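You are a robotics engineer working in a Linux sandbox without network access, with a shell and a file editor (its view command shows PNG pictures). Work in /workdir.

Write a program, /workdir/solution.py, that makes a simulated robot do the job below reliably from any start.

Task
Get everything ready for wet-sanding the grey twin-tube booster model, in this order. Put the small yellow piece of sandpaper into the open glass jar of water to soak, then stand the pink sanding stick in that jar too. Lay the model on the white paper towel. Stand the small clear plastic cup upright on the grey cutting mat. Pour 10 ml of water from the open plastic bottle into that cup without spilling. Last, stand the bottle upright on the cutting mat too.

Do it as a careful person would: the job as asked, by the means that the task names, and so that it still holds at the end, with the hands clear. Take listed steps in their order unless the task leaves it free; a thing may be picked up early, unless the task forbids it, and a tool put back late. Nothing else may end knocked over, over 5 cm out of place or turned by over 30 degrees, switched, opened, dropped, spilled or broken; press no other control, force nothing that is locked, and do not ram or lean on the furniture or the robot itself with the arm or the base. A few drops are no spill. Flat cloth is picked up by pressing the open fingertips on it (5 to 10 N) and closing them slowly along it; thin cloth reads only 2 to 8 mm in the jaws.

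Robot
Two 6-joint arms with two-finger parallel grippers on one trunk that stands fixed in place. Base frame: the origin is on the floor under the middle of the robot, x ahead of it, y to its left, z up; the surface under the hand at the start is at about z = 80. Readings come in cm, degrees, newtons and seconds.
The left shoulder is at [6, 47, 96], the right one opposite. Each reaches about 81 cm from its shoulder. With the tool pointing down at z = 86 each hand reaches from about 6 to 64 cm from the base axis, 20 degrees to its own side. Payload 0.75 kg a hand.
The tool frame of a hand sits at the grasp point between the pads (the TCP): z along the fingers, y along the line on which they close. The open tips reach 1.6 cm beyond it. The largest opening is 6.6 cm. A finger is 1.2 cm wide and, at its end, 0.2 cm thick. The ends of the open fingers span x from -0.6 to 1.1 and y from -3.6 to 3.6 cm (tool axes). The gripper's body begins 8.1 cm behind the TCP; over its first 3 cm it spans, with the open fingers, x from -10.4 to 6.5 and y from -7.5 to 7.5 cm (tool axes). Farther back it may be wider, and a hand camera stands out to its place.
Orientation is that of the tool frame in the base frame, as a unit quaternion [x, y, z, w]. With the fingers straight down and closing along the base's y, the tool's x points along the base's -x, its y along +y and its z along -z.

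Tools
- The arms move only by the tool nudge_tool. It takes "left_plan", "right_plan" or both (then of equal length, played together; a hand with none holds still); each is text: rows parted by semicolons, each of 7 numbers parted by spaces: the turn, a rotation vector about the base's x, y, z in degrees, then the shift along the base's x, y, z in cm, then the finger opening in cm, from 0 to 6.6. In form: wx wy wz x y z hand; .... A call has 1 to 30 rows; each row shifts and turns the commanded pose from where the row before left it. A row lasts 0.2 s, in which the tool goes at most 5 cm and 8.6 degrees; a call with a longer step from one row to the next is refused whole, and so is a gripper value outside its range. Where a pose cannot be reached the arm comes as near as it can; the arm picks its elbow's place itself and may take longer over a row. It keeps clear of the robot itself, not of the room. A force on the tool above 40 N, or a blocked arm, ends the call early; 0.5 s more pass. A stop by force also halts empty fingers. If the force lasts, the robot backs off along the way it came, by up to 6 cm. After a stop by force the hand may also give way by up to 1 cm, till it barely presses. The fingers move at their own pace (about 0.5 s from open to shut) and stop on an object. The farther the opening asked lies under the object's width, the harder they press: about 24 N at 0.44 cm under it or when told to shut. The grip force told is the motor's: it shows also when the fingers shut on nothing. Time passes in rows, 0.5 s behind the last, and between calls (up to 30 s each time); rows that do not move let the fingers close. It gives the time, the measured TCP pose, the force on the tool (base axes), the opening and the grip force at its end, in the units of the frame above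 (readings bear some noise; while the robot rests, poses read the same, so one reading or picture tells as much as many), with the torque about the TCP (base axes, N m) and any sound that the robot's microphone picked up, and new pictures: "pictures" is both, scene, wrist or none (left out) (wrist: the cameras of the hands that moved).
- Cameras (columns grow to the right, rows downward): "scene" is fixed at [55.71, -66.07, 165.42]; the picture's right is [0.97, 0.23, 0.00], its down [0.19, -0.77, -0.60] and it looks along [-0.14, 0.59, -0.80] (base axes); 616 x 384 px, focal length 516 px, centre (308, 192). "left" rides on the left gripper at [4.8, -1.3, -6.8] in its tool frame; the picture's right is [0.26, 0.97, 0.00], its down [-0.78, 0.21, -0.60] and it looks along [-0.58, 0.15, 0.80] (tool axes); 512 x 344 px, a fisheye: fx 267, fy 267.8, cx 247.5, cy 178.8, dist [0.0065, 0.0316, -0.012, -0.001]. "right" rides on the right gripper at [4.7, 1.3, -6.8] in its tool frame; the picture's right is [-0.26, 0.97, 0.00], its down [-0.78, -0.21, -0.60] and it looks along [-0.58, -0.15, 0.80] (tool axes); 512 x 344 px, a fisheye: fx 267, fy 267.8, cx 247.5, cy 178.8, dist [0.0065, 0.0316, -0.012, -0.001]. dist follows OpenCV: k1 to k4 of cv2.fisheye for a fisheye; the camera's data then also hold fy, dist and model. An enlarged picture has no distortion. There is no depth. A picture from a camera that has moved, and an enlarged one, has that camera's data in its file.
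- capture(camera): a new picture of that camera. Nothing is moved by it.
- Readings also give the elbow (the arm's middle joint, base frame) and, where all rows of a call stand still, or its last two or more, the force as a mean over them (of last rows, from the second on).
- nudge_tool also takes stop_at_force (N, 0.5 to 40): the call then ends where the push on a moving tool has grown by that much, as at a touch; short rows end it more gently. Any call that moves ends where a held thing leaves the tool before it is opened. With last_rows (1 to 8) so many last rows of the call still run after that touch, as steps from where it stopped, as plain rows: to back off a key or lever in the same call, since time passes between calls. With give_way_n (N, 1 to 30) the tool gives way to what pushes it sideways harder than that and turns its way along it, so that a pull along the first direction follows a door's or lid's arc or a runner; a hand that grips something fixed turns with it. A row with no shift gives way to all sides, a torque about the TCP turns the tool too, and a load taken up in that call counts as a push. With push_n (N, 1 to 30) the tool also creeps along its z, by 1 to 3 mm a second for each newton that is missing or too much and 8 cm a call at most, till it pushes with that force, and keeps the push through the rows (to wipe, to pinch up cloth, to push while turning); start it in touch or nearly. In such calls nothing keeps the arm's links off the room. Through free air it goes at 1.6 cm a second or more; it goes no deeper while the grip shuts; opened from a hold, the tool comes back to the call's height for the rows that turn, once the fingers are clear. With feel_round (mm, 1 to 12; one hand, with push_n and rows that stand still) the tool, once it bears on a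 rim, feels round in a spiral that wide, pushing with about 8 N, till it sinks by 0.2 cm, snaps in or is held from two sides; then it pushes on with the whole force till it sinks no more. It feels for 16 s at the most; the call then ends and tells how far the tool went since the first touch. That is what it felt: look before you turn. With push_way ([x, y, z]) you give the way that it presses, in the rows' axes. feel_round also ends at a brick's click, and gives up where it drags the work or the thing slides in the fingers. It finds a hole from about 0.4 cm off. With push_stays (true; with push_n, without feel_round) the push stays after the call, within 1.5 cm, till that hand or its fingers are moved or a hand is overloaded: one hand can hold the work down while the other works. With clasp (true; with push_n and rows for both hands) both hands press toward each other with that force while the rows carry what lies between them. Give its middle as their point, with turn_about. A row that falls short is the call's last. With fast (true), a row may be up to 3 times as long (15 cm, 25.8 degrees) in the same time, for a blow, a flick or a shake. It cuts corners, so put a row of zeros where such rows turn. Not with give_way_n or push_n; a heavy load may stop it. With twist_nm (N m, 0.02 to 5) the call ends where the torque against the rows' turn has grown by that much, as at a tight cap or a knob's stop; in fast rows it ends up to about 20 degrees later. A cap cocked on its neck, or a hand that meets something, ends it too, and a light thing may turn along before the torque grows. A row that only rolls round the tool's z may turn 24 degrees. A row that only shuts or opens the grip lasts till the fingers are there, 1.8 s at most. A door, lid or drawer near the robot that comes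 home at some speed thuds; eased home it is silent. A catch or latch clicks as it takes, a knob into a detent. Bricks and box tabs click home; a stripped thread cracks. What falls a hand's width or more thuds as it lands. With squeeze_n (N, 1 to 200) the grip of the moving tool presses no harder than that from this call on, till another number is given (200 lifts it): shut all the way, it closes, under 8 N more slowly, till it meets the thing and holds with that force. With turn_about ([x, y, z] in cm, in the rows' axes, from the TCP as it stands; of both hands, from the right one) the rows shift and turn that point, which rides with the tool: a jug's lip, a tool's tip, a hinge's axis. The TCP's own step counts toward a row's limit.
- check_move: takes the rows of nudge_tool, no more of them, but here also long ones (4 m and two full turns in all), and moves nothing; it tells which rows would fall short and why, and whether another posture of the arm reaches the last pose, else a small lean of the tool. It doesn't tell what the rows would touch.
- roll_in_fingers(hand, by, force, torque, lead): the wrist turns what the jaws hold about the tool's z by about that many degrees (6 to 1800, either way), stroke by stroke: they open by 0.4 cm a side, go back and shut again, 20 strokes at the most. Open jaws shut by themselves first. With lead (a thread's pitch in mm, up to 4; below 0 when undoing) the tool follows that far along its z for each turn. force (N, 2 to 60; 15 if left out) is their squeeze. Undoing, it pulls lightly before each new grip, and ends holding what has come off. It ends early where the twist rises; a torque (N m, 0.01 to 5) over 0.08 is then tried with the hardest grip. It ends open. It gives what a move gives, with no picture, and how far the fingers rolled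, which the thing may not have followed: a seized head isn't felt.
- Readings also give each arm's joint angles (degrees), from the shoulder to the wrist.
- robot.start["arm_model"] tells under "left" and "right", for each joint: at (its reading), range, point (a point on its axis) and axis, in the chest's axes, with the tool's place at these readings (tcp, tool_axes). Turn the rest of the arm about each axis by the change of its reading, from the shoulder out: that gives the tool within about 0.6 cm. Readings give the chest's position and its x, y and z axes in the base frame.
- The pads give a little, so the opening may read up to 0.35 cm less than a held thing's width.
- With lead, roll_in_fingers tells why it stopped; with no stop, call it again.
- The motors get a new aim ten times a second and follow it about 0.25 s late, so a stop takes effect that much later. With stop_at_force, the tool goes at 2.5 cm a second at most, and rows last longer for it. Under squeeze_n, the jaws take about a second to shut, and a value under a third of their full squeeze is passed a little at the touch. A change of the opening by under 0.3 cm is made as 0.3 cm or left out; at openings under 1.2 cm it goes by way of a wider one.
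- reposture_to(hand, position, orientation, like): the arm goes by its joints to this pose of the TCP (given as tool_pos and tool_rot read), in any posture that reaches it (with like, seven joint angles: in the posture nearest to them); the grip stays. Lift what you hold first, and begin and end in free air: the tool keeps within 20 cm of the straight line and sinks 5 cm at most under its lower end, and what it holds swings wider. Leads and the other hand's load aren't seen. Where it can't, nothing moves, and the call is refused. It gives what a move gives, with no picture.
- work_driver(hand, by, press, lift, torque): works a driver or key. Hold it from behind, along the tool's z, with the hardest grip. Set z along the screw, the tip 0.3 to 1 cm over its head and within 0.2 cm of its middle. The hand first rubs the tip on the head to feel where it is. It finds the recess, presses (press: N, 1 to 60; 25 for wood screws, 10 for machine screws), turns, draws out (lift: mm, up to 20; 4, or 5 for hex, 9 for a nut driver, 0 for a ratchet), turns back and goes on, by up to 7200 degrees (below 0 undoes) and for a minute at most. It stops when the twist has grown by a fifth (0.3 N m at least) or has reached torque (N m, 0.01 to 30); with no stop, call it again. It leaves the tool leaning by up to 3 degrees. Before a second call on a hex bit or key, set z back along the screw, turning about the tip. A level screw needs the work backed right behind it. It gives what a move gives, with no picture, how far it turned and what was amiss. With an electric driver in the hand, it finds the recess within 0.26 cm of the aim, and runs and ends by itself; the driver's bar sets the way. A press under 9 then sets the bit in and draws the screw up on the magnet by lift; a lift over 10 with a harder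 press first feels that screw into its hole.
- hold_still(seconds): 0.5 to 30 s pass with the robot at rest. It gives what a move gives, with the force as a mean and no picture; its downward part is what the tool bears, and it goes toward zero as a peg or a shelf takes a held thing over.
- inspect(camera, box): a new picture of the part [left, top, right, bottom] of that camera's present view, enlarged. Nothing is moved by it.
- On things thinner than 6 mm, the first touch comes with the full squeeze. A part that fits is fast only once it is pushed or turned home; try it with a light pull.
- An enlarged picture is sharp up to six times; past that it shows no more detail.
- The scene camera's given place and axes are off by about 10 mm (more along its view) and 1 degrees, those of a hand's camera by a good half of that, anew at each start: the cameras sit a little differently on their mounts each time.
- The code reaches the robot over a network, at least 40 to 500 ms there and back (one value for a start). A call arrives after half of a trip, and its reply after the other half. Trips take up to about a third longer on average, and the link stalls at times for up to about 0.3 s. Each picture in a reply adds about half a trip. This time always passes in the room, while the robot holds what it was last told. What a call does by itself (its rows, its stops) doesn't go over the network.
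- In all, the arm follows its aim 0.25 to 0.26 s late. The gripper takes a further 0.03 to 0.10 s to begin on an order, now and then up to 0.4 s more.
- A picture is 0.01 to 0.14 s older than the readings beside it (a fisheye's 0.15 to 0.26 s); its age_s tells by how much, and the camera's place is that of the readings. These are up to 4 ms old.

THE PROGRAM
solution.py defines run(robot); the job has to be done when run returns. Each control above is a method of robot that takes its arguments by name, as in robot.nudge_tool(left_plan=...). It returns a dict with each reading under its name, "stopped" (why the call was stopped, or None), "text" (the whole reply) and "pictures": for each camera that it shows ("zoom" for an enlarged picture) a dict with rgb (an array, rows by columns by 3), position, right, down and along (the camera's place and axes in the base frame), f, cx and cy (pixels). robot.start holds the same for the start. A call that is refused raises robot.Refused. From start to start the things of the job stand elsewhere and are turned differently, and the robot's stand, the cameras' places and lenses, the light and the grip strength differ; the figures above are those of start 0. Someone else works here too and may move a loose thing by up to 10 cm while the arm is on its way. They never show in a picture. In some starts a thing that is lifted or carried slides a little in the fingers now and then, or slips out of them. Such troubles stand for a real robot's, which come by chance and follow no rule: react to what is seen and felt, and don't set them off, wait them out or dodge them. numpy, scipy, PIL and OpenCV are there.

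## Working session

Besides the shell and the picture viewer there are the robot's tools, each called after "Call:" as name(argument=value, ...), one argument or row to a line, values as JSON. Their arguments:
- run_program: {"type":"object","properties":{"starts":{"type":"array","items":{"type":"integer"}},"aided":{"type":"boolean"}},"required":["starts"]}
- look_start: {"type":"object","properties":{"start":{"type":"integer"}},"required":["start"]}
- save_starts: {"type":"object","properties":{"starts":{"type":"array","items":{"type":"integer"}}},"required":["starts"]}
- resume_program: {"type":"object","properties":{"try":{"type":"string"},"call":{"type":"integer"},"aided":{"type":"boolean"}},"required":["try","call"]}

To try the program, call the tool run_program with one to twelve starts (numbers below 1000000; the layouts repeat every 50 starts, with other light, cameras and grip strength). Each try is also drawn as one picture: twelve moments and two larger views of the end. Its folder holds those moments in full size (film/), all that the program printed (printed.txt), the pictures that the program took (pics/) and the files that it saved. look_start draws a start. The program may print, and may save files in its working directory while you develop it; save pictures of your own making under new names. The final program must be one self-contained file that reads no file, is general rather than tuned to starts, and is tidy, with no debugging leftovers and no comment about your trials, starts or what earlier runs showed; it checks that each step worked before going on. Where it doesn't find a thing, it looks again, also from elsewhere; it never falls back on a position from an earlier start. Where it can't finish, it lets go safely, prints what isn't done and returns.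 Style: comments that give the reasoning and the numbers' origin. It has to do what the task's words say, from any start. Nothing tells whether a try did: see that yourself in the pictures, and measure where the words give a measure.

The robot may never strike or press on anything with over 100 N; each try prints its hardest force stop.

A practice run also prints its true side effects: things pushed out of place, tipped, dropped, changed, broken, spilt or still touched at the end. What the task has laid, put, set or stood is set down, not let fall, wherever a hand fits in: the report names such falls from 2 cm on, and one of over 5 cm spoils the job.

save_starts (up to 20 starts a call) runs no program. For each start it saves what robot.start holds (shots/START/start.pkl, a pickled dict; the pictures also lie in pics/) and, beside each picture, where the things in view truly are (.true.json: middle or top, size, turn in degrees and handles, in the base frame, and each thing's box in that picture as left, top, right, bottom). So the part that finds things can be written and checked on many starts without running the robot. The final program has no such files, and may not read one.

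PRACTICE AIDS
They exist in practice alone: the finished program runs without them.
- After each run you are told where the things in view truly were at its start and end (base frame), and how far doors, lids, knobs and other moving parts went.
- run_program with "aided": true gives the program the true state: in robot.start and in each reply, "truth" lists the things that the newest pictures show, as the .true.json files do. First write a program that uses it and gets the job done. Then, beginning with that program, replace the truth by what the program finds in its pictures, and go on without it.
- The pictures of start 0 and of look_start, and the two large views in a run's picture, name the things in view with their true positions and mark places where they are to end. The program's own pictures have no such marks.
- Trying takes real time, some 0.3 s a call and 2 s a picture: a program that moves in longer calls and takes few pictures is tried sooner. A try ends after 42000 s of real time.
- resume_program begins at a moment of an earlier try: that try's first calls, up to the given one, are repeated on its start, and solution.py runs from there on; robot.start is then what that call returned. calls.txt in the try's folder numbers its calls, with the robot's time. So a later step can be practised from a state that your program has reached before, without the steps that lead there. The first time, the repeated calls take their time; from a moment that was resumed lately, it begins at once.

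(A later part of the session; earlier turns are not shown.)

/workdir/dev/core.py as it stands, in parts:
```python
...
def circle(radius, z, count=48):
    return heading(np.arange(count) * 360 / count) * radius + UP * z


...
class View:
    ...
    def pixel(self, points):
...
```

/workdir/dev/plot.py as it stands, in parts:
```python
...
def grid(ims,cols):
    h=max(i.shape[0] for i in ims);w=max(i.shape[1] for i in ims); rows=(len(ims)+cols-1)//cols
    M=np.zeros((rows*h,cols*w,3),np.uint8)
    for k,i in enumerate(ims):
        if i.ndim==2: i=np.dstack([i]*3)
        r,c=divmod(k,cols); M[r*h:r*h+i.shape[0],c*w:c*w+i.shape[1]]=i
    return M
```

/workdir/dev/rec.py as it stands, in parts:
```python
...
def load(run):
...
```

```bash
cd /workdir/dev; cat > views.py <<'E'
from core import *; from rec import load; from plot import grid
np.set_printoptions(precision=2,suppress=True,linewidth=200)
def notes(run,tag='view'): return [e[2] for e in load(run) if e[1]=='note' and e[2]['tag']==tag]
def bgr(v): return np.ascontiguousarray(np.clip(v.rgb,0,255).astype(np.uint8)[...,::-1])
def draw(im,v,pts,col=(0,0,255),r=1):
    for u in v.pixel(np.asarray(pts).reshape(-1,3)):
        if abs(u).max()<5000: cv2.circle(im,(int(round(u[0]*8)),int(round(u[1]*8))),r*4,col,-1,cv2.LINE_AA,3)
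    return im
def label(im,t): cv2.putText(im,str(t),(4,14),0,.5,(0,0,255),1); return im
E
python3 -c "
from views import *
N=notes('/workdir/runs/007_start0')
cv2.imwrite('m.png',grid([label(cv2.resize(bgr(n['view']),None,fx=.75,fy=.75,interpolation=cv2.INTER_AREA),n['kind']) for n in N if 'whole' not in n['kind']],4))
"; head -12 ../runs/007_start0/calls.txt | cut -c1-100
```

```text
1 1.8 s reposture_to
2 4.8 s nudge_tool
3 6.0 s reposture_to
4 8.5 s nudge_tool
5 11.1 s nudge_tool
6 12.1 s nudge_tool
7 14.7 s nudge_tool
8 15.6 s nudge_tool
9 17.8 s nudge_tool
10 18.8 s nudge_tool
11 24.5 s nudge_tool
12 25.5 s nudge_tool
```

View /workdir/dev/m.png

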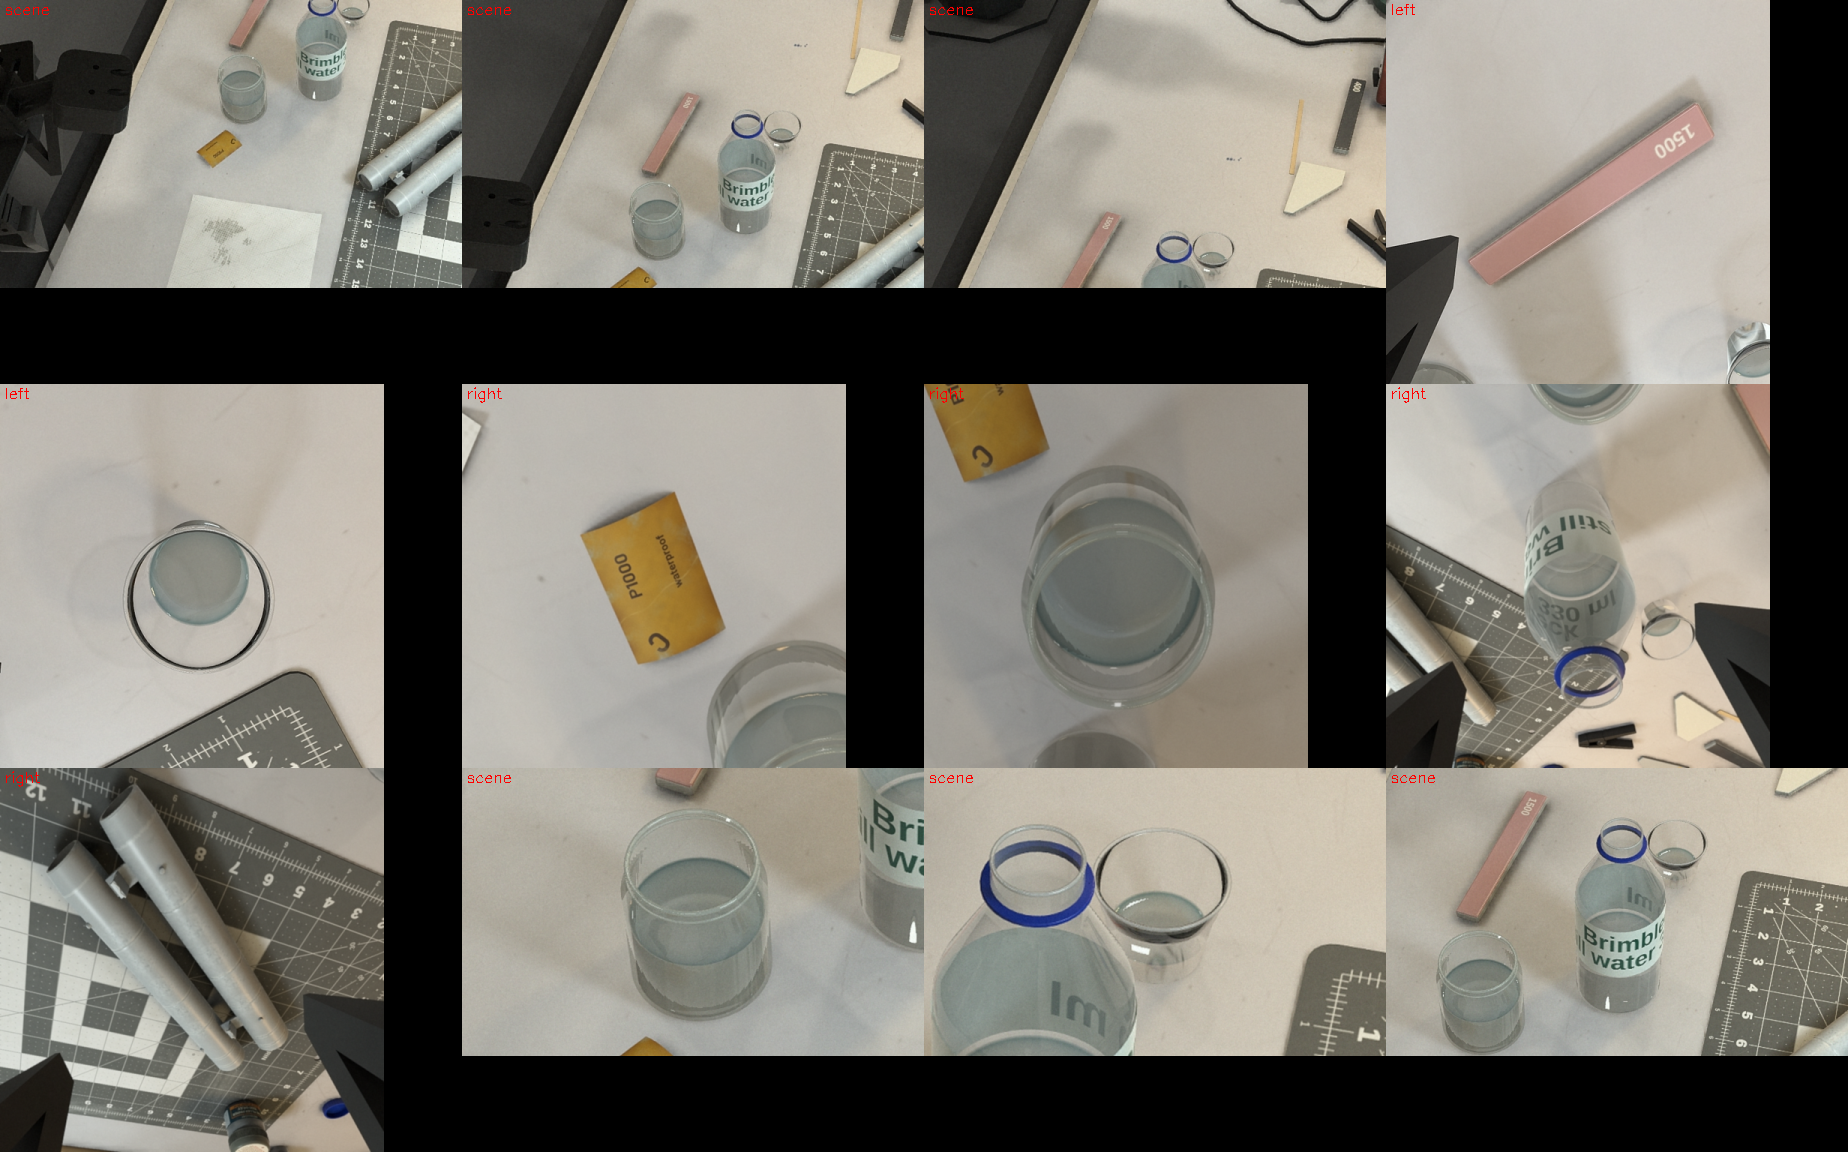

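Call:
run_program(
  starts=[2,4,7,10,11,15,17,22,25,34],
  aided=true,
)

```text
start 2: the program ran to its end; ended at 105 s after 59 calls; force stops 0; side effects: none; picture: runs/008_start2/film.png
truly, at the start (base frame, cm): curled sandpaper middle [33.5, -16.5, 80.2], its own corners [[33.5, -13.6, 80.0], [30.8, -17.6, 80.0], [33.6, -19.4, 80.0], [36.2, -15.4, 80.0]], 100% lying open; rinse jar middle [44.2, -3.1, 83.7], turned -81.0 degrees; fine sanding stick middle [23.2, -12.9, 80.4], turned 67.0 degrees; twin booster model middle [60.3, -10.3, 81.8], turned -126.0 degrees; paper towel middle [41.0, -37.0, 80.0], its own corners [[32.4, -23.5, 80.3], [34.1, -51.4, 80.1], [49.6, -50.5, 80.0], [47.9, -22.6, 80.3]], 100% lying open; water cup middle [34.4, 3.0, 81.9], turned 83.0 degrees; cutting mat top [67.5, -9.0, 80.2], turned -90.0 degrees; water bottle middle [45.5, 12.6, 88.1], turned -7.0 degrees; unpainted model wing middle [55.0, 22.5, 80.2], turned -95.0 degrees; display base middle [58.0, -47.5, 81.0], turned -90.0 degrees; cutting mat middle [67.2, -14.9, 80.1], turned -90.0 degrees; stirring stick middle [51.5, 32.0, 80.1], turned -87.0 degrees; black clamp handle middle [62.5, 15.5, 80.7], turned to -0.0 degrees (shut 0.0, open 40.0); spring clamp middle [63.7, 16.7, 80.6], turned -52.0 degrees
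truly, at the end (base frame, cm): curled sandpaper middle [33.5, -16.5, 80.2], its own corners [[33.5, -13.6, 80.0], [30.8, -17.6, 80.0], [33.6, -19.4, 80.0], [36.2, -15.4, 80.0]], 100% lying open; rinse jar middle [44.2, -3.1, 83.7], turned -81.0 degrees; fine sanding stick middle [23.2, -12.9, 80.4], turned 67.0 degrees; twin booster model middle [60.3, -10.3, 81.8], turned -126.0 degrees; paper towel middle [41.0, -37.0, 80.0], its own corners [[32.4, -23.5, 80.3], [34.1, -51.4, 80.1], [49.6, -50.5, 80.0], [47.9, -22.6, 80.3]], 100% lying open; water cup middle [34.4, 3.0, 81.9], turned 83.0 degrees; cutting mat top [67.5, -9.0, 80.2], turned -90.0 degrees; water bottle middle [45.5, 12.6, 88.1], turned -7.0 degrees; paint shaker plug middle [35.0, 65.3, 88.0], turned 0.0 degrees; reflector lamp plug middle [46.5, 65.3, 88.0], turned 0.0 degrees; paint shaker cord middle [46.6, 55.4, 80.7]; stirring stick middle [51.5, 32.0, 80.1], turned -87.0 degrees; shaker switch middle [59.8, 41.6, 83.2], turned to -13.0 degrees (shut -13.0, open 13.0); reflector lamp cord middle [50.8, 61.0, 80.9]; coarse sanding stick middle [57.5, 37.0, 80.4], turned -93.0 degrees; display base middle [58.0, -47.5, 81.0], turned -90.0 degrees
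truly, parts that move: black clamp handle turns from 0 (shut) to 40 (open) degrees: -0 at the start, -0 to -0 on the way, -0 at the end; shaker jar holder turns from -50 (shut) to 50 (open) degrees: 0 at the start, 0 to 0 on the way, 0 at the end; shaker switch turns from -13 (shut) to 13 (open) degrees: -13 at the start, -13 to -13 on the way, -13 at the end
calibrated on 12 pictures, to 0.31 px
[ 67.22 -14.79  80.19] 0.18310485380476388 [60.3, -10.3, 81.8]
[-0.24  0.19 -0.01  0.79 -0.43  0.51] [-0.03  0.48  0.4   0.32  0.13  0.18]
[ 0.7   0.2  -0.32 -1.57  0.29 -0.36] [-0.01  0.39  0.23  0.25  0.23 -0.14]
left [-0.05  0.07 -0.97] [-0.11 -0.8  -1.34  0.17  0.42 -0.12]
left [ 0.19  0.03 -0.03] [ 0.07 -1.4  -0.46 -0.22 -0.2  -0.03]
right [ 0.25 -0.03 -0.47] [ 0.21 -1.27 -0.08 -0.07  0.11 -0.22]
right [-0.08 -0.19 -0.19] [ 0.24 -1.06 -0.78  0.08  0.08 -0.16]
right [-0.12  0.21  0.22] [ 0.18 -0.97 -0.51 -0.15  0.49 -0.1 ]
right [ 0.13  0.12 -0.29] [ 0.05 -1.66  0.2   0.02 -0.33 -0.03]

start 4: the program ran to its end; ended at 85 s after 59 calls; force stops 0; side effects: none; picture: runs/008_start4/film.png
truly, at the start (base frame, cm): curled sandpaper middle [33.5, -21.5, 80.2], its own corners [[33.5, -18.6, 80.0], [30.8, -22.6, 80.0], [33.6, -24.4, 80.0], [36.2, -20.4, 80.0]], 100% lying open; rinse jar middle [45.2, -13.5, 83.7], turned 122.0 degrees; fine sanding stick middle [31.6, 1.5, 80.4], turned -96.0 degrees; twin booster model middle [60.3, -15.3, 81.8], turned -126.0 degrees; paper towel middle [41.0, -42.0, 80.0], its own corners [[32.4, -28.5, 80.3], [34.1, -56.4, 80.1], [49.6, -55.5, 80.0], [47.9, -27.6, 80.3]], 100% lying open; water cup middle [43.3, 0.7, 81.9], turned -147.0 degrees; cutting mat top [67.5, -14.0, 80.2], turned -90.0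 degrees; water bottle middle [43.8, 12.4, 88.1], turned 161.0 degrees; unpainted model wing middle [55.0, 17.5, 80.2], turned -95.0 degrees; stirring stick middle [51.5, 27.0, 80.1], turned -87.0 degrees; black clamp handle middle [62.5, 10.5, 80.7], turned to -0.0 degrees (shut 0.0, open 40.0); spring clamp middle [63.7, 11.7, 80.6], turned -52.0 degrees
truly, at the end (base frame, cm): curled sandpaper middle [33.5, -21.5, 80.2], its own corners [[33.5, -18.6, 80.0], [30.8, -22.6, 80.0], [33.6, -24.4, 80.0], [36.2, -20.4, 80.0]], 100% lying open; rinse jar middle [45.2, -13.5, 83.7], turned 122.0 degrees; fine sanding stick middle [31.6, 1.5, 80.4], turned -96.0 degrees; twin booster model middle [60.3, -15.3, 81.8], turned -126.0 degrees; paper towel middle [41.0, -42.0, 80.0], its own corners [[32.4, -28.5, 80.3], [34.1, -56.4, 80.1], [49.6, -55.5, 80.0], [47.9, -27.6, 80.3]], 100% lying open; water cup middle [43.3, 0.7, 81.9], turned -147.0 degrees; cutting mat top [67.5, -14.0, 80.2], turned -90.0 degrees; water bottle middle [43.8, 12.4, 88.1], turned 161.0 degrees; paint shaker plug middle [35.0, 60.3, 88.0], turned 0.0 degrees; reflector lamp plug middle [46.5, 60.3, 88.0], turned 0.0 degrees; paint shaker cord middle [46.6, 50.4, 80.7]; reflector lamp cord middle [50.8, 56.0, 80.9]; stirring stick middle [51.5, 27.0, 80.1], turned -87.0 degrees; shaker switch middle [59.8, 36.6, 83.2], turned to -13.0 degrees (shut -13.0, open 13.0); coarse sanding stick middle [57.5, 32.0, 80.4], turned -93.0 degrees; display base middle [58.0, -52.5, 81.0], turned -90.0 degrees
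truly, parts that move: black clamp handle turns from 0 (shut) to 40 (open) degrees: -0 at the start, -0 to -0 on the way, -0 at the end; shaker jar holder turns from -50 (shut) to 50 (open) degrees: 0 at the start, 0 to 0 on the way, 0 at the end; shaker switch turns from -13 (shut) to 13 (open) degrees: -13 at the start, -13 to -13 on the way, -13 at the end
calibrated on 12 pictures, to 0.28 px
[ 67.29 -20.42  80.09] -0.3082833257359687 [60.3, -15.3, 81.8]
[-0.06  0.28 -0.44 -1.14 -1.13  0.48] [-0.26 -0.61 -0.4  -0.01 -0.5   0.54]
[-0.39 -0.27  0.54 -0.24 -0.23  2.49] [0.35 0.16 0.18 0.71 0.3  0.89]
left [ 0.28 -0.02 -1.17] [-0.03 -1.12 -0.69  0.03  0.29  0.1 ]
left [-0.05 -0.05 -0.05] [ 0.09 -1.44 -0.19 -0.03 -0.32  0.02]
left [ 0.12 -0.09 -0.03] [ 0.09 -1.26 -0.5   0.02  0.4   0.04]
right [ 0.05  0.03 -0.34] [-0.09 -1.26  0.09  0.27 -0.5  -0.07]
right [ 0.11  0.16 -0.17] [-0.08 -1.26 -0.2   0.1   0.01  0.14]
right [-0.02 -0.13 -0.48] [-0.08 -1.69 -0.31  0.26 -0.26 -0.06]

start 7: the program ran to its end; ended at 112 s after 59 calls; force stops 0; side effects: none; picture: runs/008_start7/film.png
truly, at the start (base frame, cm): curled sandpaper middle [33.5, -21.5, 80.2], its own corners [[33.5, -18.6, 80.0], [30.8, -22.6, 80.0], [33.6, -24.4, 80.0], [36.2, -20.4, 80.0]], 100% lying open; rinse jar middle [35.3, -14.4, 83.7], turned -7.0 degrees; fine sanding stick middle [24.5, 1.5, 80.4], turned -127.0 degrees; twin booster model middle [60.3, -15.4, 81.8], turned -126.0 degrees; paper towel middle [41.0, -42.0, 80.0], its own corners [[32.4, -28.6, 80.3], [34.1, -56.4, 80.1], [49.6, -55.5, 80.0], [47.9, -27.6, 80.3]], 100% lying open; water cup middle [33.7, 5.4, 81.9], turned -24.0 degrees; cutting mat top [67.5, -14.0, 80.2], turned -90.0 degrees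; water bottle middle [42.5, 3.9, 88.1], turned -51.0 degrees; unpainted model wing middle [55.0, 17.5, 80.2], turned -95.0 degrees; stirring stick middle [51.5, 27.0, 80.1], turned -87.0 degrees
truly, at the end (base frame, cm): curled sandpaper middle [33.5, -21.5, 80.2], its own corners [[33.5, -18.6, 80.0], [30.8, -22.6, 80.0], [33.6, -24.4, 80.0], [36.2, -20.4, 80.0]], 100% lying open; rinse jar middle [35.3, -14.4, 83.7], turned -7.0 degrees; fine sanding stick middle [24.5, 1.5, 80.4], turned -127.0 degrees; twin booster model middle [60.3, -15.4, 81.8], turned -126.0 degrees; paper towel middle [41.0, -42.0, 80.0], its own corners [[32.4, -28.6, 80.3], [34.1, -56.4, 80.1], [49.6, -55.5, 80.0], [47.9, -27.6, 80.3]], 100% lying open; water cup middle [33.7, 5.4, 81.9], turned -24.0 degrees; cutting mat top [67.5, -14.0, 80.2], turned -90.0 degrees; water bottle middle [42.5, 3.9, 88.1], turned -51.0 degrees; paint shaker plug middle [35.0, 60.3, 88.0], turned 0.0 degrees; reflector lamp plug middle [46.5, 60.3, 88.0], turned 0.0 degrees; paint shaker cord middle [46.6, 50.4, 80.7]; reflector lamp cord middle [50.8, 55.9, 80.9]; stirring stick middle [51.5, 27.0, 80.1], turned -87.0 degrees; shaker switch middle [59.8, 36.6, 83.2], turned to -13.0 degrees (shut -13.0, open 13.0); coarse sanding stick middle [57.5, 32.0, 80.4], turned -93.0 degrees; display base middle [58.0, -52.5, 81.0], turned -90.0 degrees
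truly, parts that move: shaker jar holder turns from -50 (shut) to 50 (open) degrees: 0 at the start, 0 to 0 on the way, 0 at the end; black clamp handle turns from 0 (shut) to 40 (open) degrees: -0 at the start, -0 to -0 on the way, -0 at the end; shaker switch turns from -13 (shut) to 13 (open) degrees: -13 at the start, -13 to -13 on the way, -13 at the end
calibrated on 12 pictures, to 0.27 px
[ 66.93 -20.65  80.14] -0.6844426688618654 [60.3, -15.4, 81.8]
[-0.45  0.19 -0.3  -0.55 -1.06  1.92] [-0.23 -0.24 -0.1   0.49 -0.23  1.05]
[-0.43 -0.08  0.45 -0.74  0.81  2.89] [-0.34 -0.1   0.04  0.42  0.08  0.01]
left [ 0.23 -0.01 -0.58] [-0.08 -0.99 -0.42 -0.16 -0.23  0.16]
left [-0.05 -0.24 -0.19] [ 0.25 -1.25 -0.4  -0.2   0.13  0.14]
left [-0.04  0.14 -0.28] [ 0.11 -1.6  -0.26 -0.2  -0.52  0.11]
right [ 0.2  -0.09 -0.44] [ 0.18 -1.16 -0.04 -0.04 -0.36  0.04]
right [ 0.19 -0.08 -0.21] [ 0.38 -1.32 -0.27  0.1  -0.17  0.16]
right [-0.2   0.27 -0.23] [ 0.08 -1.15 -1.03 -0.16  0.26  0.37]

start 10: the program ran to its end; ended at 99 s after 59 calls; force stops 0; side effects: none; picture: runs/008_start10/film.png
truly, at the start (base frame, cm): curled sandpaper middle [33.5, -16.5, 80.2], its own corners [[33.5, -13.6, 80.0], [30.8, -17.6, 80.0], [33.6, -19.4, 80.0], [36.2, -15.4, 80.0]], 100% lying open; rinse jar middle [32.3, -8.5, 83.7], turned 51.0 degrees; fine sanding stick middle [26.0, 5.7, 80.4], turned -94.0 degrees; twin booster model middle [60.3, -10.4, 81.8], turned -126.0 degrees; paper towel middle [41.0, -37.0, 80.0], its own corners [[32.4, -23.6, 80.3], [34.1, -51.4, 80.1], [49.6, -50.5, 80.0], [47.9, -22.6, 80.3]], 100% lying open; water cup middle [39.6, 1.7, 81.9], turned 14.0 degrees; cutting mat top [67.5, -9.0, 80.2], turned -90.0 degrees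; water bottle middle [41.2, 22.2, 88.1], turned -13.0 degrees; unpainted model wing middle [55.0, 22.5, 80.2], turned -95.0 degrees; cutting mat middle [67.2, -14.9, 80.1], turned -90.0 degrees
truly, at the end (base frame, cm): curled sandpaper middle [33.5, -16.5, 80.2], its own corners [[33.5, -13.6, 80.0], [30.8, -17.6, 80.0], [33.6, -19.4, 80.0], [36.2, -15.4, 80.0]], 100% lying open; rinse jar middle [32.3, -8.5, 83.7], turned 51.0 degrees; fine sanding stick middle [26.0, 5.7, 80.4], turned -94.0 degrees; twin booster model middle [60.3, -10.4, 81.8], turned -126.0 degrees; paper towel middle [41.0, -37.0, 80.0], its own corners [[32.4, -23.6, 80.3], [34.1, -51.4, 80.1], [49.6, -50.5, 80.0], [47.9, -22.6, 80.3]], 100% lying open; water cup middle [39.6, 1.7, 81.9], turned 14.0 degrees; cutting mat top [67.5, -9.0, 80.2], turned -90.0 degrees; water bottle middle [41.2, 22.2, 88.1], turned -13.0 degrees; paint shaker cord middle [46.6, 55.4, 80.7]; stirring stick middle [51.5, 32.0, 80.1], turned -87.0 degrees; shaker switch middle [59.8, 41.6, 83.2], turned to -13.0 degrees (shut -13.0, open 13.0); reflector lamp cord middle [50.8, 60.9, 80.9]; coarse sanding stick middle [57.5, 37.0, 80.4], turned -93.0 degrees; display base middle [58.0, -47.5, 81.0], turned -90.0 degrees; unpainted model wing middle [55.0, 22.5, 80.2], turned -95.0 degrees; shaker jar holder middle [66.5, 45.0, 87.2], turned to 0.0 degrees (shut -50.0, open 50.0)
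truly, parts that move: black clamp handle turns from 0 (shut) to 40 (open) degrees: -0 at the start, -0 to -0 on the way, -0 at the end; shaker jar holder turns from -50 (shut) to 50 (open) degrees: 0 at the start, 0 to 0 on the way, 0 at the end; booth fan switch turns from -13 (shut) to 13 (open) degrees: -13 at the start, -13 to -13 on the way, -13 at the end; booth light switch turns from -13 (shut) to 13 (open) degrees: -13 at the start, -13 to -13 on the way, -13 at the end; shaker switch turns from -13 (shut) to 13 (open) degrees: -13 at the start, -13 to -13 on the way, -13 at the end
calibrated on 10 pictures, to 0.30 px
[ 68.12 -13.68  80.2 ] 1.156497604652461 [60.3, -10.4, 81.8]
[ 2.48 -0.6   0.87 -4.27 -0.27  3.01] [-0.19  0.04  0.16  0.3  -0.11 -0.56]
[ 0.72 -0.12  0.42  1.26 -4.8   2.38] [-0.43 -0.13  0.04  0.08  1.14 -0.41]
left [ 0.29 -0.06 -0.88] [-0.16 -1.1  -0.39  0.06 -0.06 -0.14]
left [-0.16 -0.09 -0.2 ] [ 0.07 -1.01 -1.03  0.05  0.24  0.15]
left [ 0.14 -0.04  0.16] [ 0.1  -1.43 -0.1   0.   -0.31  0.03]
right [ 0.05  0.12 -0.7 ] [ 0.2  -1.07 -0.34  0.16 -0.1  -0.06]
right [-0.1   0.17 -0.08] [ 0.11 -1.22 -0.36 -0.07 -0.25  0.06]
right [ 0.09  0.01 -0.11] [ 0.05 -1.54 -0.04  0.06 -0.58 -0.12]

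start 11: the program crashed; ended at 0 s after 0 calls; force stops 0; side effects: none; picture: runs/008_start11/film.png
truly, at the start (base frame, cm): curled sandpaper middle [33.5, -21.5, 80.2], its own corners [[33.5, -18.6, 80.0], [30.8, -22.6, 80.0], [33.6, -24.4, 80.0], [36.2, -20.4, 80.0]], 100% lying open; rinse jar middle [42.1, -20.3, 83.7], turned 118.0 degrees; fine sanding stick middle [25.3, -9.7, 80.4], turned 89.0 degrees; twin booster model middle [60.3, -15.4, 81.8], turned -126.0 degrees; paper towel middle [41.0, -42.0, 80.0], its own corners [[32.4, -28.6, 80.3], [34.1, -56.4, 80.1], [49.6, -55.5, 80.0], [47.9, -27.6, 80.3]], 100% lying open; water cup middle [33.7, -11.9, 81.9], turned 149.0 degrees; cutting mat top [67.5, -14.0, 80.2], turned -90.0 degrees; water bottle middle [38.4, -2.6, 88.1], turned -105.0 degrees; unpainted model wing middle [55.0, 17.5, 80.2], turned -95.0 degrees; black clamp handle middle [62.5, 10.5, 80.7], turned to -0.0 degrees (shut 0.0, open 40.0); stirring stick middle [51.5, 27.0, 80.1], turned -87.0 degrees
truly, at the end (base frame, cm): curled sandpaper middle [33.5, -21.5, 80.2], its own corners [[33.5, -18.6, 80.0], [30.8, -22.6, 80.0], [33.6, -24.4, 80.0], [36.2, -20.4, 80.0]], 100% lying open; rinse jar middle [42.1, -20.3, 83.7], turned 118.0 degrees; fine sanding stick middle [25.3, -9.7, 80.4], turned 89.0 degrees; twin booster model middle [60.3, -15.4, 81.8], turned -126.0 degrees; paper towel middle [41.0, -42.0, 80.0], its own corners [[32.4, -28.6, 80.3], [34.1, -56.4, 80.1], [49.6, -55.5, 80.0], [47.9, -27.6, 80.3]], 100% lying open; water cup middle [33.7, -11.9, 81.9], turned 149.0 degrees; cutting mat top [67.5, -14.0, 80.2], turned -90.0 degrees; water bottle middle [38.4, -2.6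, 88.1], turned -105.0 degrees; unpainted model wing middle [55.0, 17.5, 80.2], turned -95.0 degrees; black clamp handle middle [62.5, 10.5, 80.7], turned to -0.0 degrees (shut 0.0, open 40.0); stirring stick middle [51.5, 27.0, 80.1], turned -87.0 degrees
truly, parts that move: black clamp handle turns from 0 (shut) to 40 (open) degrees: -0 at the start, -0 to -0 on the way, -0 at the end
  r = _umath_linalg.det(a, signature=signature)
Traceback (most recent call last):
  File "solution.py", line 5, in run
    robot=Rec(robot); b=Bench(robot); b.calibrate()
                                      ~~~~~~~~~~~^^
  File "/workdir/dev/core.py", line 538, in calibrate
    arm.reposture(arm.solve(Pose(at_height(arm.pose.p, HIGH + 5), arm.pose.R)))
    ~~~~~~~~~~~~~^^^^^^^^^^^^^^^^^^^^^^^^^^^^^^^^^^^^^^^^^^^^^^^^^^^^^^^^^^^^^^
  File "/workdir/dev/core.py", line 499, in reposture
    orientation=Rotation.from_matrix(goal.R).as_quat().tolist()))
                ~~~~~~~~~~~~~~~~~~~~^^^^^^^^
  File "scipy/spatial/transform/_rotation.pyx", line 1159, in scipy.spatial.transform._rotation.Rotation.from_matrix
numpy.linalg.LinAlgError: SVD did not converge

start 15: the program ran to its end; ended at 110 s after 59 calls; force stops 0; side effects: none; picture: runs/008_start15/film.png
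truly, at the start (base frame, cm): curled sandpaper middle [33.5, -16.5, 80.2], its own corners [[33.5, -13.6, 80.0], [30.8, -17.6, 80.0], [33.6, -19.4, 80.0], [36.2, -15.4, 80.0]], 100% lying open; rinse jar middle [41.2, -13.3, 83.7], turned 100.0 degrees; fine sanding stick middle [25.1, -16.3, 80.4], turned 59.0 degrees; twin booster model middle [60.3, -10.3, 81.8], turned -126.0 degrees; paper towel middle [41.0, -37.0, 80.0], its own corners [[32.4, -23.5, 80.3], [34.1, -51.4, 80.1], [49.6, -50.5, 80.0], [47.9, -22.6, 80.3]], 100% lying open; water cup middle [41.3, 1.2, 81.9], turned 68.0 degrees; cutting mat top [67.5, -9.0, 80.2], turned -90.0 degrees; water bottle middle [27.1, 5.9, 88.1], turned 81.0 degrees; unpainted model wing middle [55.0, 22.5, 80.2], turned -95.0 degrees; stirring stick middle [51.5, 32.0, 80.1], turned -87.0 degrees; black clamp handle middle [62.5, 15.5, 80.7], turned to -0.0 degrees (shut 0.0, open 40.0)
truly, at the end (base frame, cm): curled sandpaper middle [33.5, -16.5, 80.2], its own corners [[33.5, -13.6, 80.0], [30.8, -17.6, 80.0], [33.6, -19.4, 80.0], [36.2, -15.4, 80.0]], 100% lying open; rinse jar middle [41.2, -13.3, 83.7], turned 100.0 degrees; fine sanding stick middle [25.1, -16.3, 80.4], turned 59.0 degrees; twin booster model middle [60.3, -10.3, 81.8], turned -126.0 degrees; paper towel middle [41.0, -37.0, 80.0], its own corners [[32.4, -23.5, 80.3], [34.1, -51.4, 80.1], [49.6, -50.5, 80.0], [47.9, -22.6, 80.3]], 100% lying open; water cup middle [41.3, 1.2, 81.9], turned 68.0 degrees; cutting mat top [67.5, -9.0, 80.2], turned -90.0 degrees; water bottle middle [27.1, 5.9, 88.1], turned 81.0 degrees; paint shaker plug middle [35.0, 65.3, 88.0], turned 0.0 degrees; reflector lamp plug middle [46.5, 65.3, 88.0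], turned 0.0 degrees; paint shaker cord middle [46.6, 55.4, 80.7]; stirring stick middle [51.5, 32.0, 80.1], turned -87.0 degrees; shaker switch middle [59.8, 41.6, 83.2], turned to -13.0 degrees (shut -13.0, open 13.0); reflector lamp cord middle [50.8, 61.0, 80.9]; coarse sanding stick middle [57.5, 37.0, 80.4], turned -93.0 degrees; display base middle [58.0, -47.5, 81.0], turned -90.0 degrees
truly, parts that move: black clamp handle turns from 0 (shut) to 40 (open) degrees: -0 at the start, -0 to -0 on the way, -0 at the end; shaker switch turns from -13 (shut) to 13 (open) degrees: -13 at the start, -13 to -13 on the way, -13 at the end
calibrated on 10 pictures, to 0.26 px
[ 66.95 -15.21  80.12] -0.3700397368524461 [60.3, -10.3, 81.8]
[ 0.64 -0.05  0.11 -2.49 -0.17 -2.57] [ 0.54  0.73  0.4  -0.15  0.04 -0.02]
[ 0.38 -0.04  0.45 -1.87  0.44  0.48] [-0.66 -0.18 -0.1  -0.26 -0.11 -1.73]
left [ 0.15  0.47 -0.76] [-0.13 -0.85 -0.9  -0.14  0.07 -0.15]
left [ 0.1  -0.27 -0.06] [-0.13 -1.18 -0.56 -0.14  0.47  0.02]
right [-0.15 -0.27 -0.69] [ 0.03 -0.51 -1.26 -0.18  0.29 -0.15]
right [ 0.17  0.08 -0.11] [-0.16 -0.7  -1.22  0.27  0.4  -0.13]
right [0.12 0.27 0.32] [ 0.2  -1.25  0.11 -0.14 -0.25 -0.11]
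right [-0.15  0.11 -0.08] [-0.17 -1.06 -0.26  0.22 -0.33 -0.11]

start 17: the program ran to its end; ended at 103 s after 59 calls; force stops 0; side effects: none; picture: runs/008_start17/film.png
truly, at the start (base frame, cm): curled sandpaper middle [33.5, -16.5, 80.2], its own corners [[33.5, -13.6, 80.0], [30.8, -17.6, 80.0], [33.6, -19.4, 80.0], [36.2, -15.4, 80.0]], 100% lying open; rinse jar middle [37.4, 2.9, 83.7], turned -74.0 degrees; fine sanding stick middle [33.5, -10.6, 80.4], turned -11.0 degrees; twin booster model middle [60.3, -10.3, 81.8], turned -126.0 degrees; paper towel middle [41.0, -37.0, 80.0], its own corners [[32.4, -23.5, 80.3], [34.1, -51.4, 80.1], [49.6, -50.5, 80.0], [47.9, -22.6, 80.3]], 100% lying open; water cup middle [45.9, 3.8, 81.9], turned 18.0 degrees; cutting mat top [67.5, -9.0, 80.2], turned -90.0 degrees; water bottle middle [41.7, 19.8, 88.1], turned 27.0 degrees; unpainted model wing middle [55.0, 22.5, 80.2], turned -95.0 degrees; stirring stick middle [51.5, 32.0, 80.1], turned -87.0 degrees; black clamp handle middle [62.5, 15.5, 80.7], turned to -0.0 degrees (shut 0.0, open 40.0); cutting mat middle [67.2, -14.9, 80.1], turned -90.0 degrees; spring clamp middle [63.7, 16.7, 80.6], turned -52.0 degrees
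truly, at the end (base frame, cm): curled sandpaper middle [33.5, -16.5, 80.2], its own corners [[33.5, -13.6, 80.0], [30.8, -17.6, 80.0], [33.6, -19.4, 80.0], [36.2, -15.4, 80.0]], 100% lying open; rinse jar middle [37.4, 2.9, 83.7], turned -74.0 degrees; fine sanding stick middle [33.5, -10.6, 80.4], turned -11.0 degrees; twin booster model middle [60.3, -10.3, 81.8], turned -126.0 degrees; paper towel middle [41.0, -37.0, 80.0], its own corners [[32.4, -23.5, 80.3], [34.1, -51.4, 80.1], [49.6, -50.5, 80.0], [47.9, -22.6, 80.3]], 100% lying open; water cup middle [45.9, 3.8, 81.9], turned 18.0 degrees; cutting mat top [67.5, -9.0, 80.2], turned -90.0 degrees; water bottle middle [41.7, 19.8, 88.1], turned 27.0 degrees; reflector lamp plug middle [46.5, 65.3, 88.0], turned 0.0 degrees; paint shaker cord middle [46.6, 55.4, 80.7]; stirring stick middle [51.5, 32.0, 80.1], turned -87.0 degrees; shaker switch middle [59.8, 41.6, 83.2], turned to -13.0 degrees (shut -13.0, open 13.0); reflector lamp cord middle [50.8, 61.0, 80.9]; coarse sanding stick middle [57.5, 37.0, 80.4], turned -93.0 degrees; display base middle [58.0, -47.5, 81.0], turned -90.0 degrees; unpainted model wing middle [55.0, 22.5, 80.2], turned -95.0 degrees
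truly, parts that move: black clamp handle turns from 0 (shut) to 40 (open) degrees: -0 at the start, -0 to -0 on the way, -0 at the end; shaker switch turns from -13 (shut) to 13 (open) degrees: -13 at the start, -13 to -13 on the way, -13 at the end; shaker jar holder turns from -50 (shut) to 50 (open) degrees: 0 at the start, 0 to 0 on the way, 0 at the end
calibrated on 12 pictures, to 0.31 px
[ 66.9  -14.48  80.18] 0.4169082352344335 [60.3, -10.3, 81.8]
[-0.26  0.17 -0.04  1.67  1.03 -2.65] [-0.14 -0.   -0.15 -0.13  0.73 -0.27]
[ 1.45  0.14  0.01 -3.12  0.1   1.25] [-0.17 -0.08  0.08 -0.12 -0.35 -0.71]
left [ 0.04  0.19 -0.82] [-0.03 -0.8  -1.11  0.1   0.39 -0.06]
left [-0.03 -0.09 -0.09] [ 0.15 -1.33 -0.37 -0.06 -0.35 -0.1 ]
left [ 0.16 -0.11 -0.03] [ 0.08 -1.55 -0.05  0.21  0.12 -0.1 ]
right [-0.09  0.14 -0.37] [-0.08 -1.14  0.06  0.07 -0.47 -0.33]
right [ 0.03  0.13 -0.24] [-0.07 -1.35 -0.17  0.07 -0.16 -0.07]
right [-0.07  0.13 -0.09] [-0.28 -1.24 -0.56  0.07 -0.09 -0.32]

start 22: the program crashed; ended at 33 s after 16 calls; force stops 0; side effects: none; picture: runs/008_start22/film.png
truly, at the start (base frame, cm): curled sandpaper middle [38.5, -21.5, 80.2], its own corners [[38.5, -18.6, 80.0], [35.8, -22.6, 80.0], [38.6, -24.4, 80.0], [41.2, -20.4, 80.0]], 100% lying open; rinse jar middle [50.2, -21.5, 83.7], turned -113.0 degrees; fine sanding stick middle [29.8, -15.2, 80.4], turned -119.0 degrees; twin booster model middle [65.3, -15.4, 81.8], turned -126.0 degrees; paper towel middle [46.0, -42.0, 80.0], its own corners [[37.4, -28.6, 80.3], [39.1, -56.4, 80.1], [54.6, -55.5, 80.0], [52.9, -27.6, 80.3]], 100% lying open; water cup middle [45.0, -7.5, 81.9], turned -152.0 degrees; cutting mat top [72.5, -14.0, 80.2], turned -90.0 degrees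; water bottle middle [40.3, 7.4, 88.1], turned -24.0 degrees; unpainted model wing middle [60.0, 17.5, 80.2], turned -95.0 degrees; stirring stick middle [56.5, 27.0, 80.1], turned -87.0 degrees; display base middle [63.0, -52.5, 81.0], turned -90.0 degrees
truly, at the end (base frame, cm): curled sandpaper middle [38.5, -21.5, 80.2], its own corners [[38.5, -18.6, 80.0], [35.8, -22.6, 80.0], [38.6, -24.4, 80.0], [41.2, -20.4, 80.0]], 100% lying open; rinse jar middle [50.2, -21.5, 83.7], turned -113.0 degrees; fine sanding stick middle [29.8, -15.2, 80.4], turned -119.0 degrees; twin booster model middle [65.3, -15.4, 81.8], turned -126.0 degrees; paper towel middle [46.0, -42.0, 80.0], its own corners [[37.4, -28.6, 80.3], [39.1, -56.4, 80.1], [54.6, -55.5, 80.0], [52.9, -27.6, 80.3]], 100% lying open; water cup middle [45.0, -7.5, 81.9], turned -152.0 degrees; cutting mat top [72.5, -14.0, 80.2], turned -90.0 degrees; water bottle middle [40.3, 7.4, 88.1], turned -24.0 degrees; unpainted model wing middle [60.0, 17.5, 80.2], turned -95.0 degrees; black clamp handle middle [67.5, 10.5, 80.7], turned to -0.0 degrees (shut 0.0, open 40.0); spring clamp middle [68.7, 11.7, 80.6], turned -52.0 degrees; primed model wing middle [71.5, 24.0, 80.2], turned -82.0 degrees; shaker jar holder middle [71.5, 40.0, 87.2], turned to 0.0 degrees (shut -50.0, open 50.0); bottle cap middle [79.1, 10.2, 80.5], turned -90.0 degrees; paint shaker middle [71.5, 40.0, 82.9], turned -90.0 degrees; primer jar lid middle [82.8, -1.4, 85.3], turned -73.0 degrees
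truly, parts that move: shaker switch turns from -13 (shut) to 13 (open) degrees: -13 at the start, -13 to -13 on the way, -13 at the end; black clamp handle turns from 0 (shut) to 40 (open) degrees: -0 at the start, -0 to -0 on the way, -0 at the end; shaker jar holder turns from -50 (shut) to 50 (open) degrees: 0 at the start, 0 to 0 on the way, 0 at the end
Traceback (most recent call last):
  File "solution.py", line 5, in run
    robot=Rec(robot); b=Bench(robot); b.calibrate()
                                      ~~~~~~~~~~~^^
  File "/workdir/dev/core.py", line 554, in calibrate
    raise Trouble(f"the {arm.side} camera saw too little of the mat to calibrate that arm")
core.Trouble: the left camera saw too little of the mat to calibrate that arm

start 25: the program ran to its end; ended at 90 s after 59 calls; force stops 0; side effects: none; picture: runs/008_start25/film.png
truly, at the start (base frame, cm): curled sandpaper middle [33.5, -11.5, 80.2], its own corners [[33.5, -8.6, 80.0], [30.8, -12.6, 80.0], [33.6, -14.4, 80.0], [36.2, -10.4, 80.0]], 100% lying open; rinse jar middle [43.7, -6.6, 83.7], turned 66.0 degrees; fine sanding stick middle [27.5, 7.3, 80.4], turned 145.0 degrees; twin booster model middle [60.3, -5.4, 81.8], turned -126.0 degrees; paper towel middle [41.0, -32.0, 80.0], its own corners [[32.4, -18.6, 80.3], [34.1, -46.4, 80.1], [49.6, -45.5, 80.0], [47.9, -17.6, 80.3]], 100% lying open; water cup middle [40.8, 3.7, 81.9], turned -106.0 degrees; cutting mat top [67.5, -4.0, 80.2], turned -90.0 degrees; water bottle middle [43.5, 26.5, 88.1], turned 98.0 degrees; unpainted model wing middle [55.0, 27.5, 80.2], turned -95.0 degrees
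truly, at the end (base frame, cm): curled sandpaper middle [33.5, -11.5, 80.2], its own corners [[33.5, -8.6, 80.0], [30.8, -12.6, 80.0], [33.6, -14.4, 80.0], [36.2, -10.4, 80.0]], 100% lying open; rinse jar middle [43.7, -6.6, 83.7], turned 66.0 degrees; fine sanding stick middle [27.5, 7.3, 80.4], turned 145.0 degrees; twin booster model middle [60.3, -5.4, 81.8], turned -126.0 degrees; paper towel middle [41.0, -32.0, 80.0], its own corners [[32.4, -18.6, 80.3], [34.1, -46.4, 80.1], [49.6, -45.5, 80.0], [47.9, -17.6, 80.3]], 100% lying open; water cup middle [40.8, 3.7, 81.9], turned -106.0 degrees; cutting mat top [67.5, -4.0, 80.2], turned -90.0 degrees; water bottle middle [43.5, 26.5, 88.1], turned 98.0 degrees; paint shaker plug middle [35.0, 70.3, 88.0], turned 0.0 degrees; stirring stick middle [51.5, 37.0, 80.1], turned -87.0 degrees; paint shaker cord middle [46.6, 60.4, 80.7]; reflector lamp plug middle [46.5, 70.3, 88.0], turned 0.0 degrees; shaker switch middle [59.8, 46.6, 83.2], turned to -13.0 degrees (shut -13.0, open 13.0); coarse sanding stick middle [57.5, 42.0, 80.4], turned -93.0 degrees; unpainted model wing middle [55.0, 27.5, 80.2], turned -95.0 degrees; display base middle [58.0, -42.5, 81.0], turned -90.0 degrees
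truly, parts that move: shaker jar holder turns from -50 (shut) to 50 (open) degrees: 0 at the start, 0 to 0 on the way, 0 at the end; black clamp handle turns from 0 (shut) to 40 (open) degrees: -0 at the start, -0 to -0 on the way, -0 at the end; shaker switch turns from -13 (shut) to 13 (open) degrees: -13 at the start, -13 to -13 on the way, -13 at the end
calibrated on 12 pictures, to 0.29 px
[67.39 -9.87 80.2 ] 0.014169803688080287 [60.3, -5.4, 81.8]
[-0.61  0.32 -0.3   1.84 -0.64  0.75] [ 0.18 -0.01  0.02 -0.08 -0.1   0.29]
[ 0.29 -0.05  0.21 -0.77 -1.09 -0.54] [-0.28  0.22  0.1  -0.3  -0.35 -2.21]
left [-0.32 -0.17 -0.75] [ 0.02 -0.62 -0.92  0.22  0.12  0.32]
left [ 0.18 -0.17 -0.36] [-0.01 -1.48 -0.15  0.13 -0.11 -0.13]
left [-0.32  0.    0.17] [ 0.33 -1.04 -0.43  0.13 -0.08  0.22]
right [ 0.06  0.03 -0.84] [ 0.16 -1.28 -0.06 -0.06 -0.5  -0.24]
right [-0.1   0.18 -0.37] [-0.1  -0.8  -1.63  0.03  0.94  0.1 ]
right [ 0.09 -0.04 -0.08] [-0.01 -0.85 -1.77 -0.09  0.57  0.14]

start 34: the program ran to its end; ended at 108 s after 59 calls; force stops 0; side effects: none; picture: runs/008_start34/film.png
truly, at the start (base frame, cm): curled sandpaper middle [38.5, -21.5, 80.2], its own corners [[38.5, -18.6, 80.0], [35.8, -22.6, 80.0], [38.6, -24.4, 80.0], [41.2, -20.4, 80.0]], 100% lying open; rinse jar middle [44.2, -13.4, 83.7], turned -82.0 degrees; fine sanding stick middle [30.6, -2.2, 80.4], turned 3.0 degrees; twin booster model middle [65.3, -15.4, 81.8], turned -126.0 degrees; paper towel middle [46.0, -42.0, 80.0], its own corners [[37.4, -28.6, 80.3], [39.1, -56.4, 80.1], [54.6, -55.5, 80.0], [52.9, -27.6, 80.3]], 100% lying open; water cup middle [42.6, -3.1, 81.9], turned -82.0 degrees; cutting mat top [72.5, -14.0, 80.2], turned -90.0 degrees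; water bottle middle [39.8, 4.4, 88.1], turned -13.0 degrees; unpainted model wing middle [60.0, 17.5, 80.2], turned -95.0 degrees; stirring stick middle [56.5, 27.0, 80.1], turned -87.0 degrees; display base middle [63.0, -52.5, 81.0], turned -90.0 degrees
truly, at the end (base frame, cm): curled sandpaper middle [38.5, -21.5, 80.2], its own corners [[38.5, -18.6, 80.0], [35.8, -22.6, 80.0], [38.6, -24.4, 80.0], [41.2, -20.4, 80.0]], 100% lying open; rinse jar middle [44.2, -13.4, 83.7], turned -82.0 degrees; fine sanding stick middle [30.6, -2.2, 80.4], turned 3.0 degrees; twin booster model middle [65.3, -15.4, 81.8], turned -126.0 degrees; paper towel middle [46.0, -42.0, 80.0], its own corners [[37.4, -28.6, 80.3], [39.1, -56.4, 80.1], [54.6, -55.5, 80.0], [52.9, -27.6, 80.3]], 100% lying open; water cup middle [42.6, -3.1, 81.9], turned -82.0 degrees; cutting mat top [72.5, -14.0, 80.2], turned -90.0 degrees; water bottle middle [39.8, 4.4, 88.1], turned -13.0 degrees; paint shaker plug middle [40.0, 60.3, 88.0], turned 0.0 degrees; reflector lamp plug middle [51.5, 60.3, 88.0], turned 0.0 degrees; paint shaker cord middle [51.6, 50.4, 80.7]; reflector lamp cord middle [55.8, 55.9, 80.9]; stirring stick middle [56.5, 27.0, 80.1], turned -87.0 degrees; shaker switch middle [64.8, 36.6, 83.2], turned to -13.0 degrees (shut -13.0, open 13.0)
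truly, parts that move: black clamp handle turns from 0 (shut) to 40 (open) degrees: -0 at the start, -0 to -0 on the way, -0 at the end; shaker jar holder turns from -50 (shut) to 50 (open) degrees: 0 at the start, 0 to 0 on the way, 0 at the end; shaker switch turns from -13 (shut) to 13 (open) degrees: -13 at the start, -13 to -13 on the way, -13 at the end
calibrated on 10 pictures, to 0.31 px
[ 71.74 -19.67  80.28] 0.1243895705467953 [65.3, -15.4, 81.8]
[-0.74 -0.15  0.54  2.18  0.23  1.03] [-0.36 -0.06  0.06 -0.32 -0.18 -1.09]
[-0.69  0.07 -0.27  2.48  1.53 -1.47] [ 0.43  0.09 -0.13  0.45 -0.05  0.12]
left [ 0.37  0.38 -0.96] [-0.04 -1.31 -0.15  0.1  -0.46 -0.04]
right [ 0.11 -0.1  -0.99] [ 0.22 -1.13 -0.44  0.18  0.01 -0.  ]
right [-0.26  0.17 -0.22] [-0.06 -0.83 -1.34 -0.01  0.57 -0.23]
right [0.24 0.26 0.08] [ 0.05 -2.02  0.59  0.1  -0.62  0.14]
right [-0.34  0.07  0.2 ] [-0.37 -1.65  0.55  0.12 -0.92 -0.29]
right [ 0.15 -0.21 -0.16] [-0.   -1.46 -0.19  0.06 -0.31  0.18]
```

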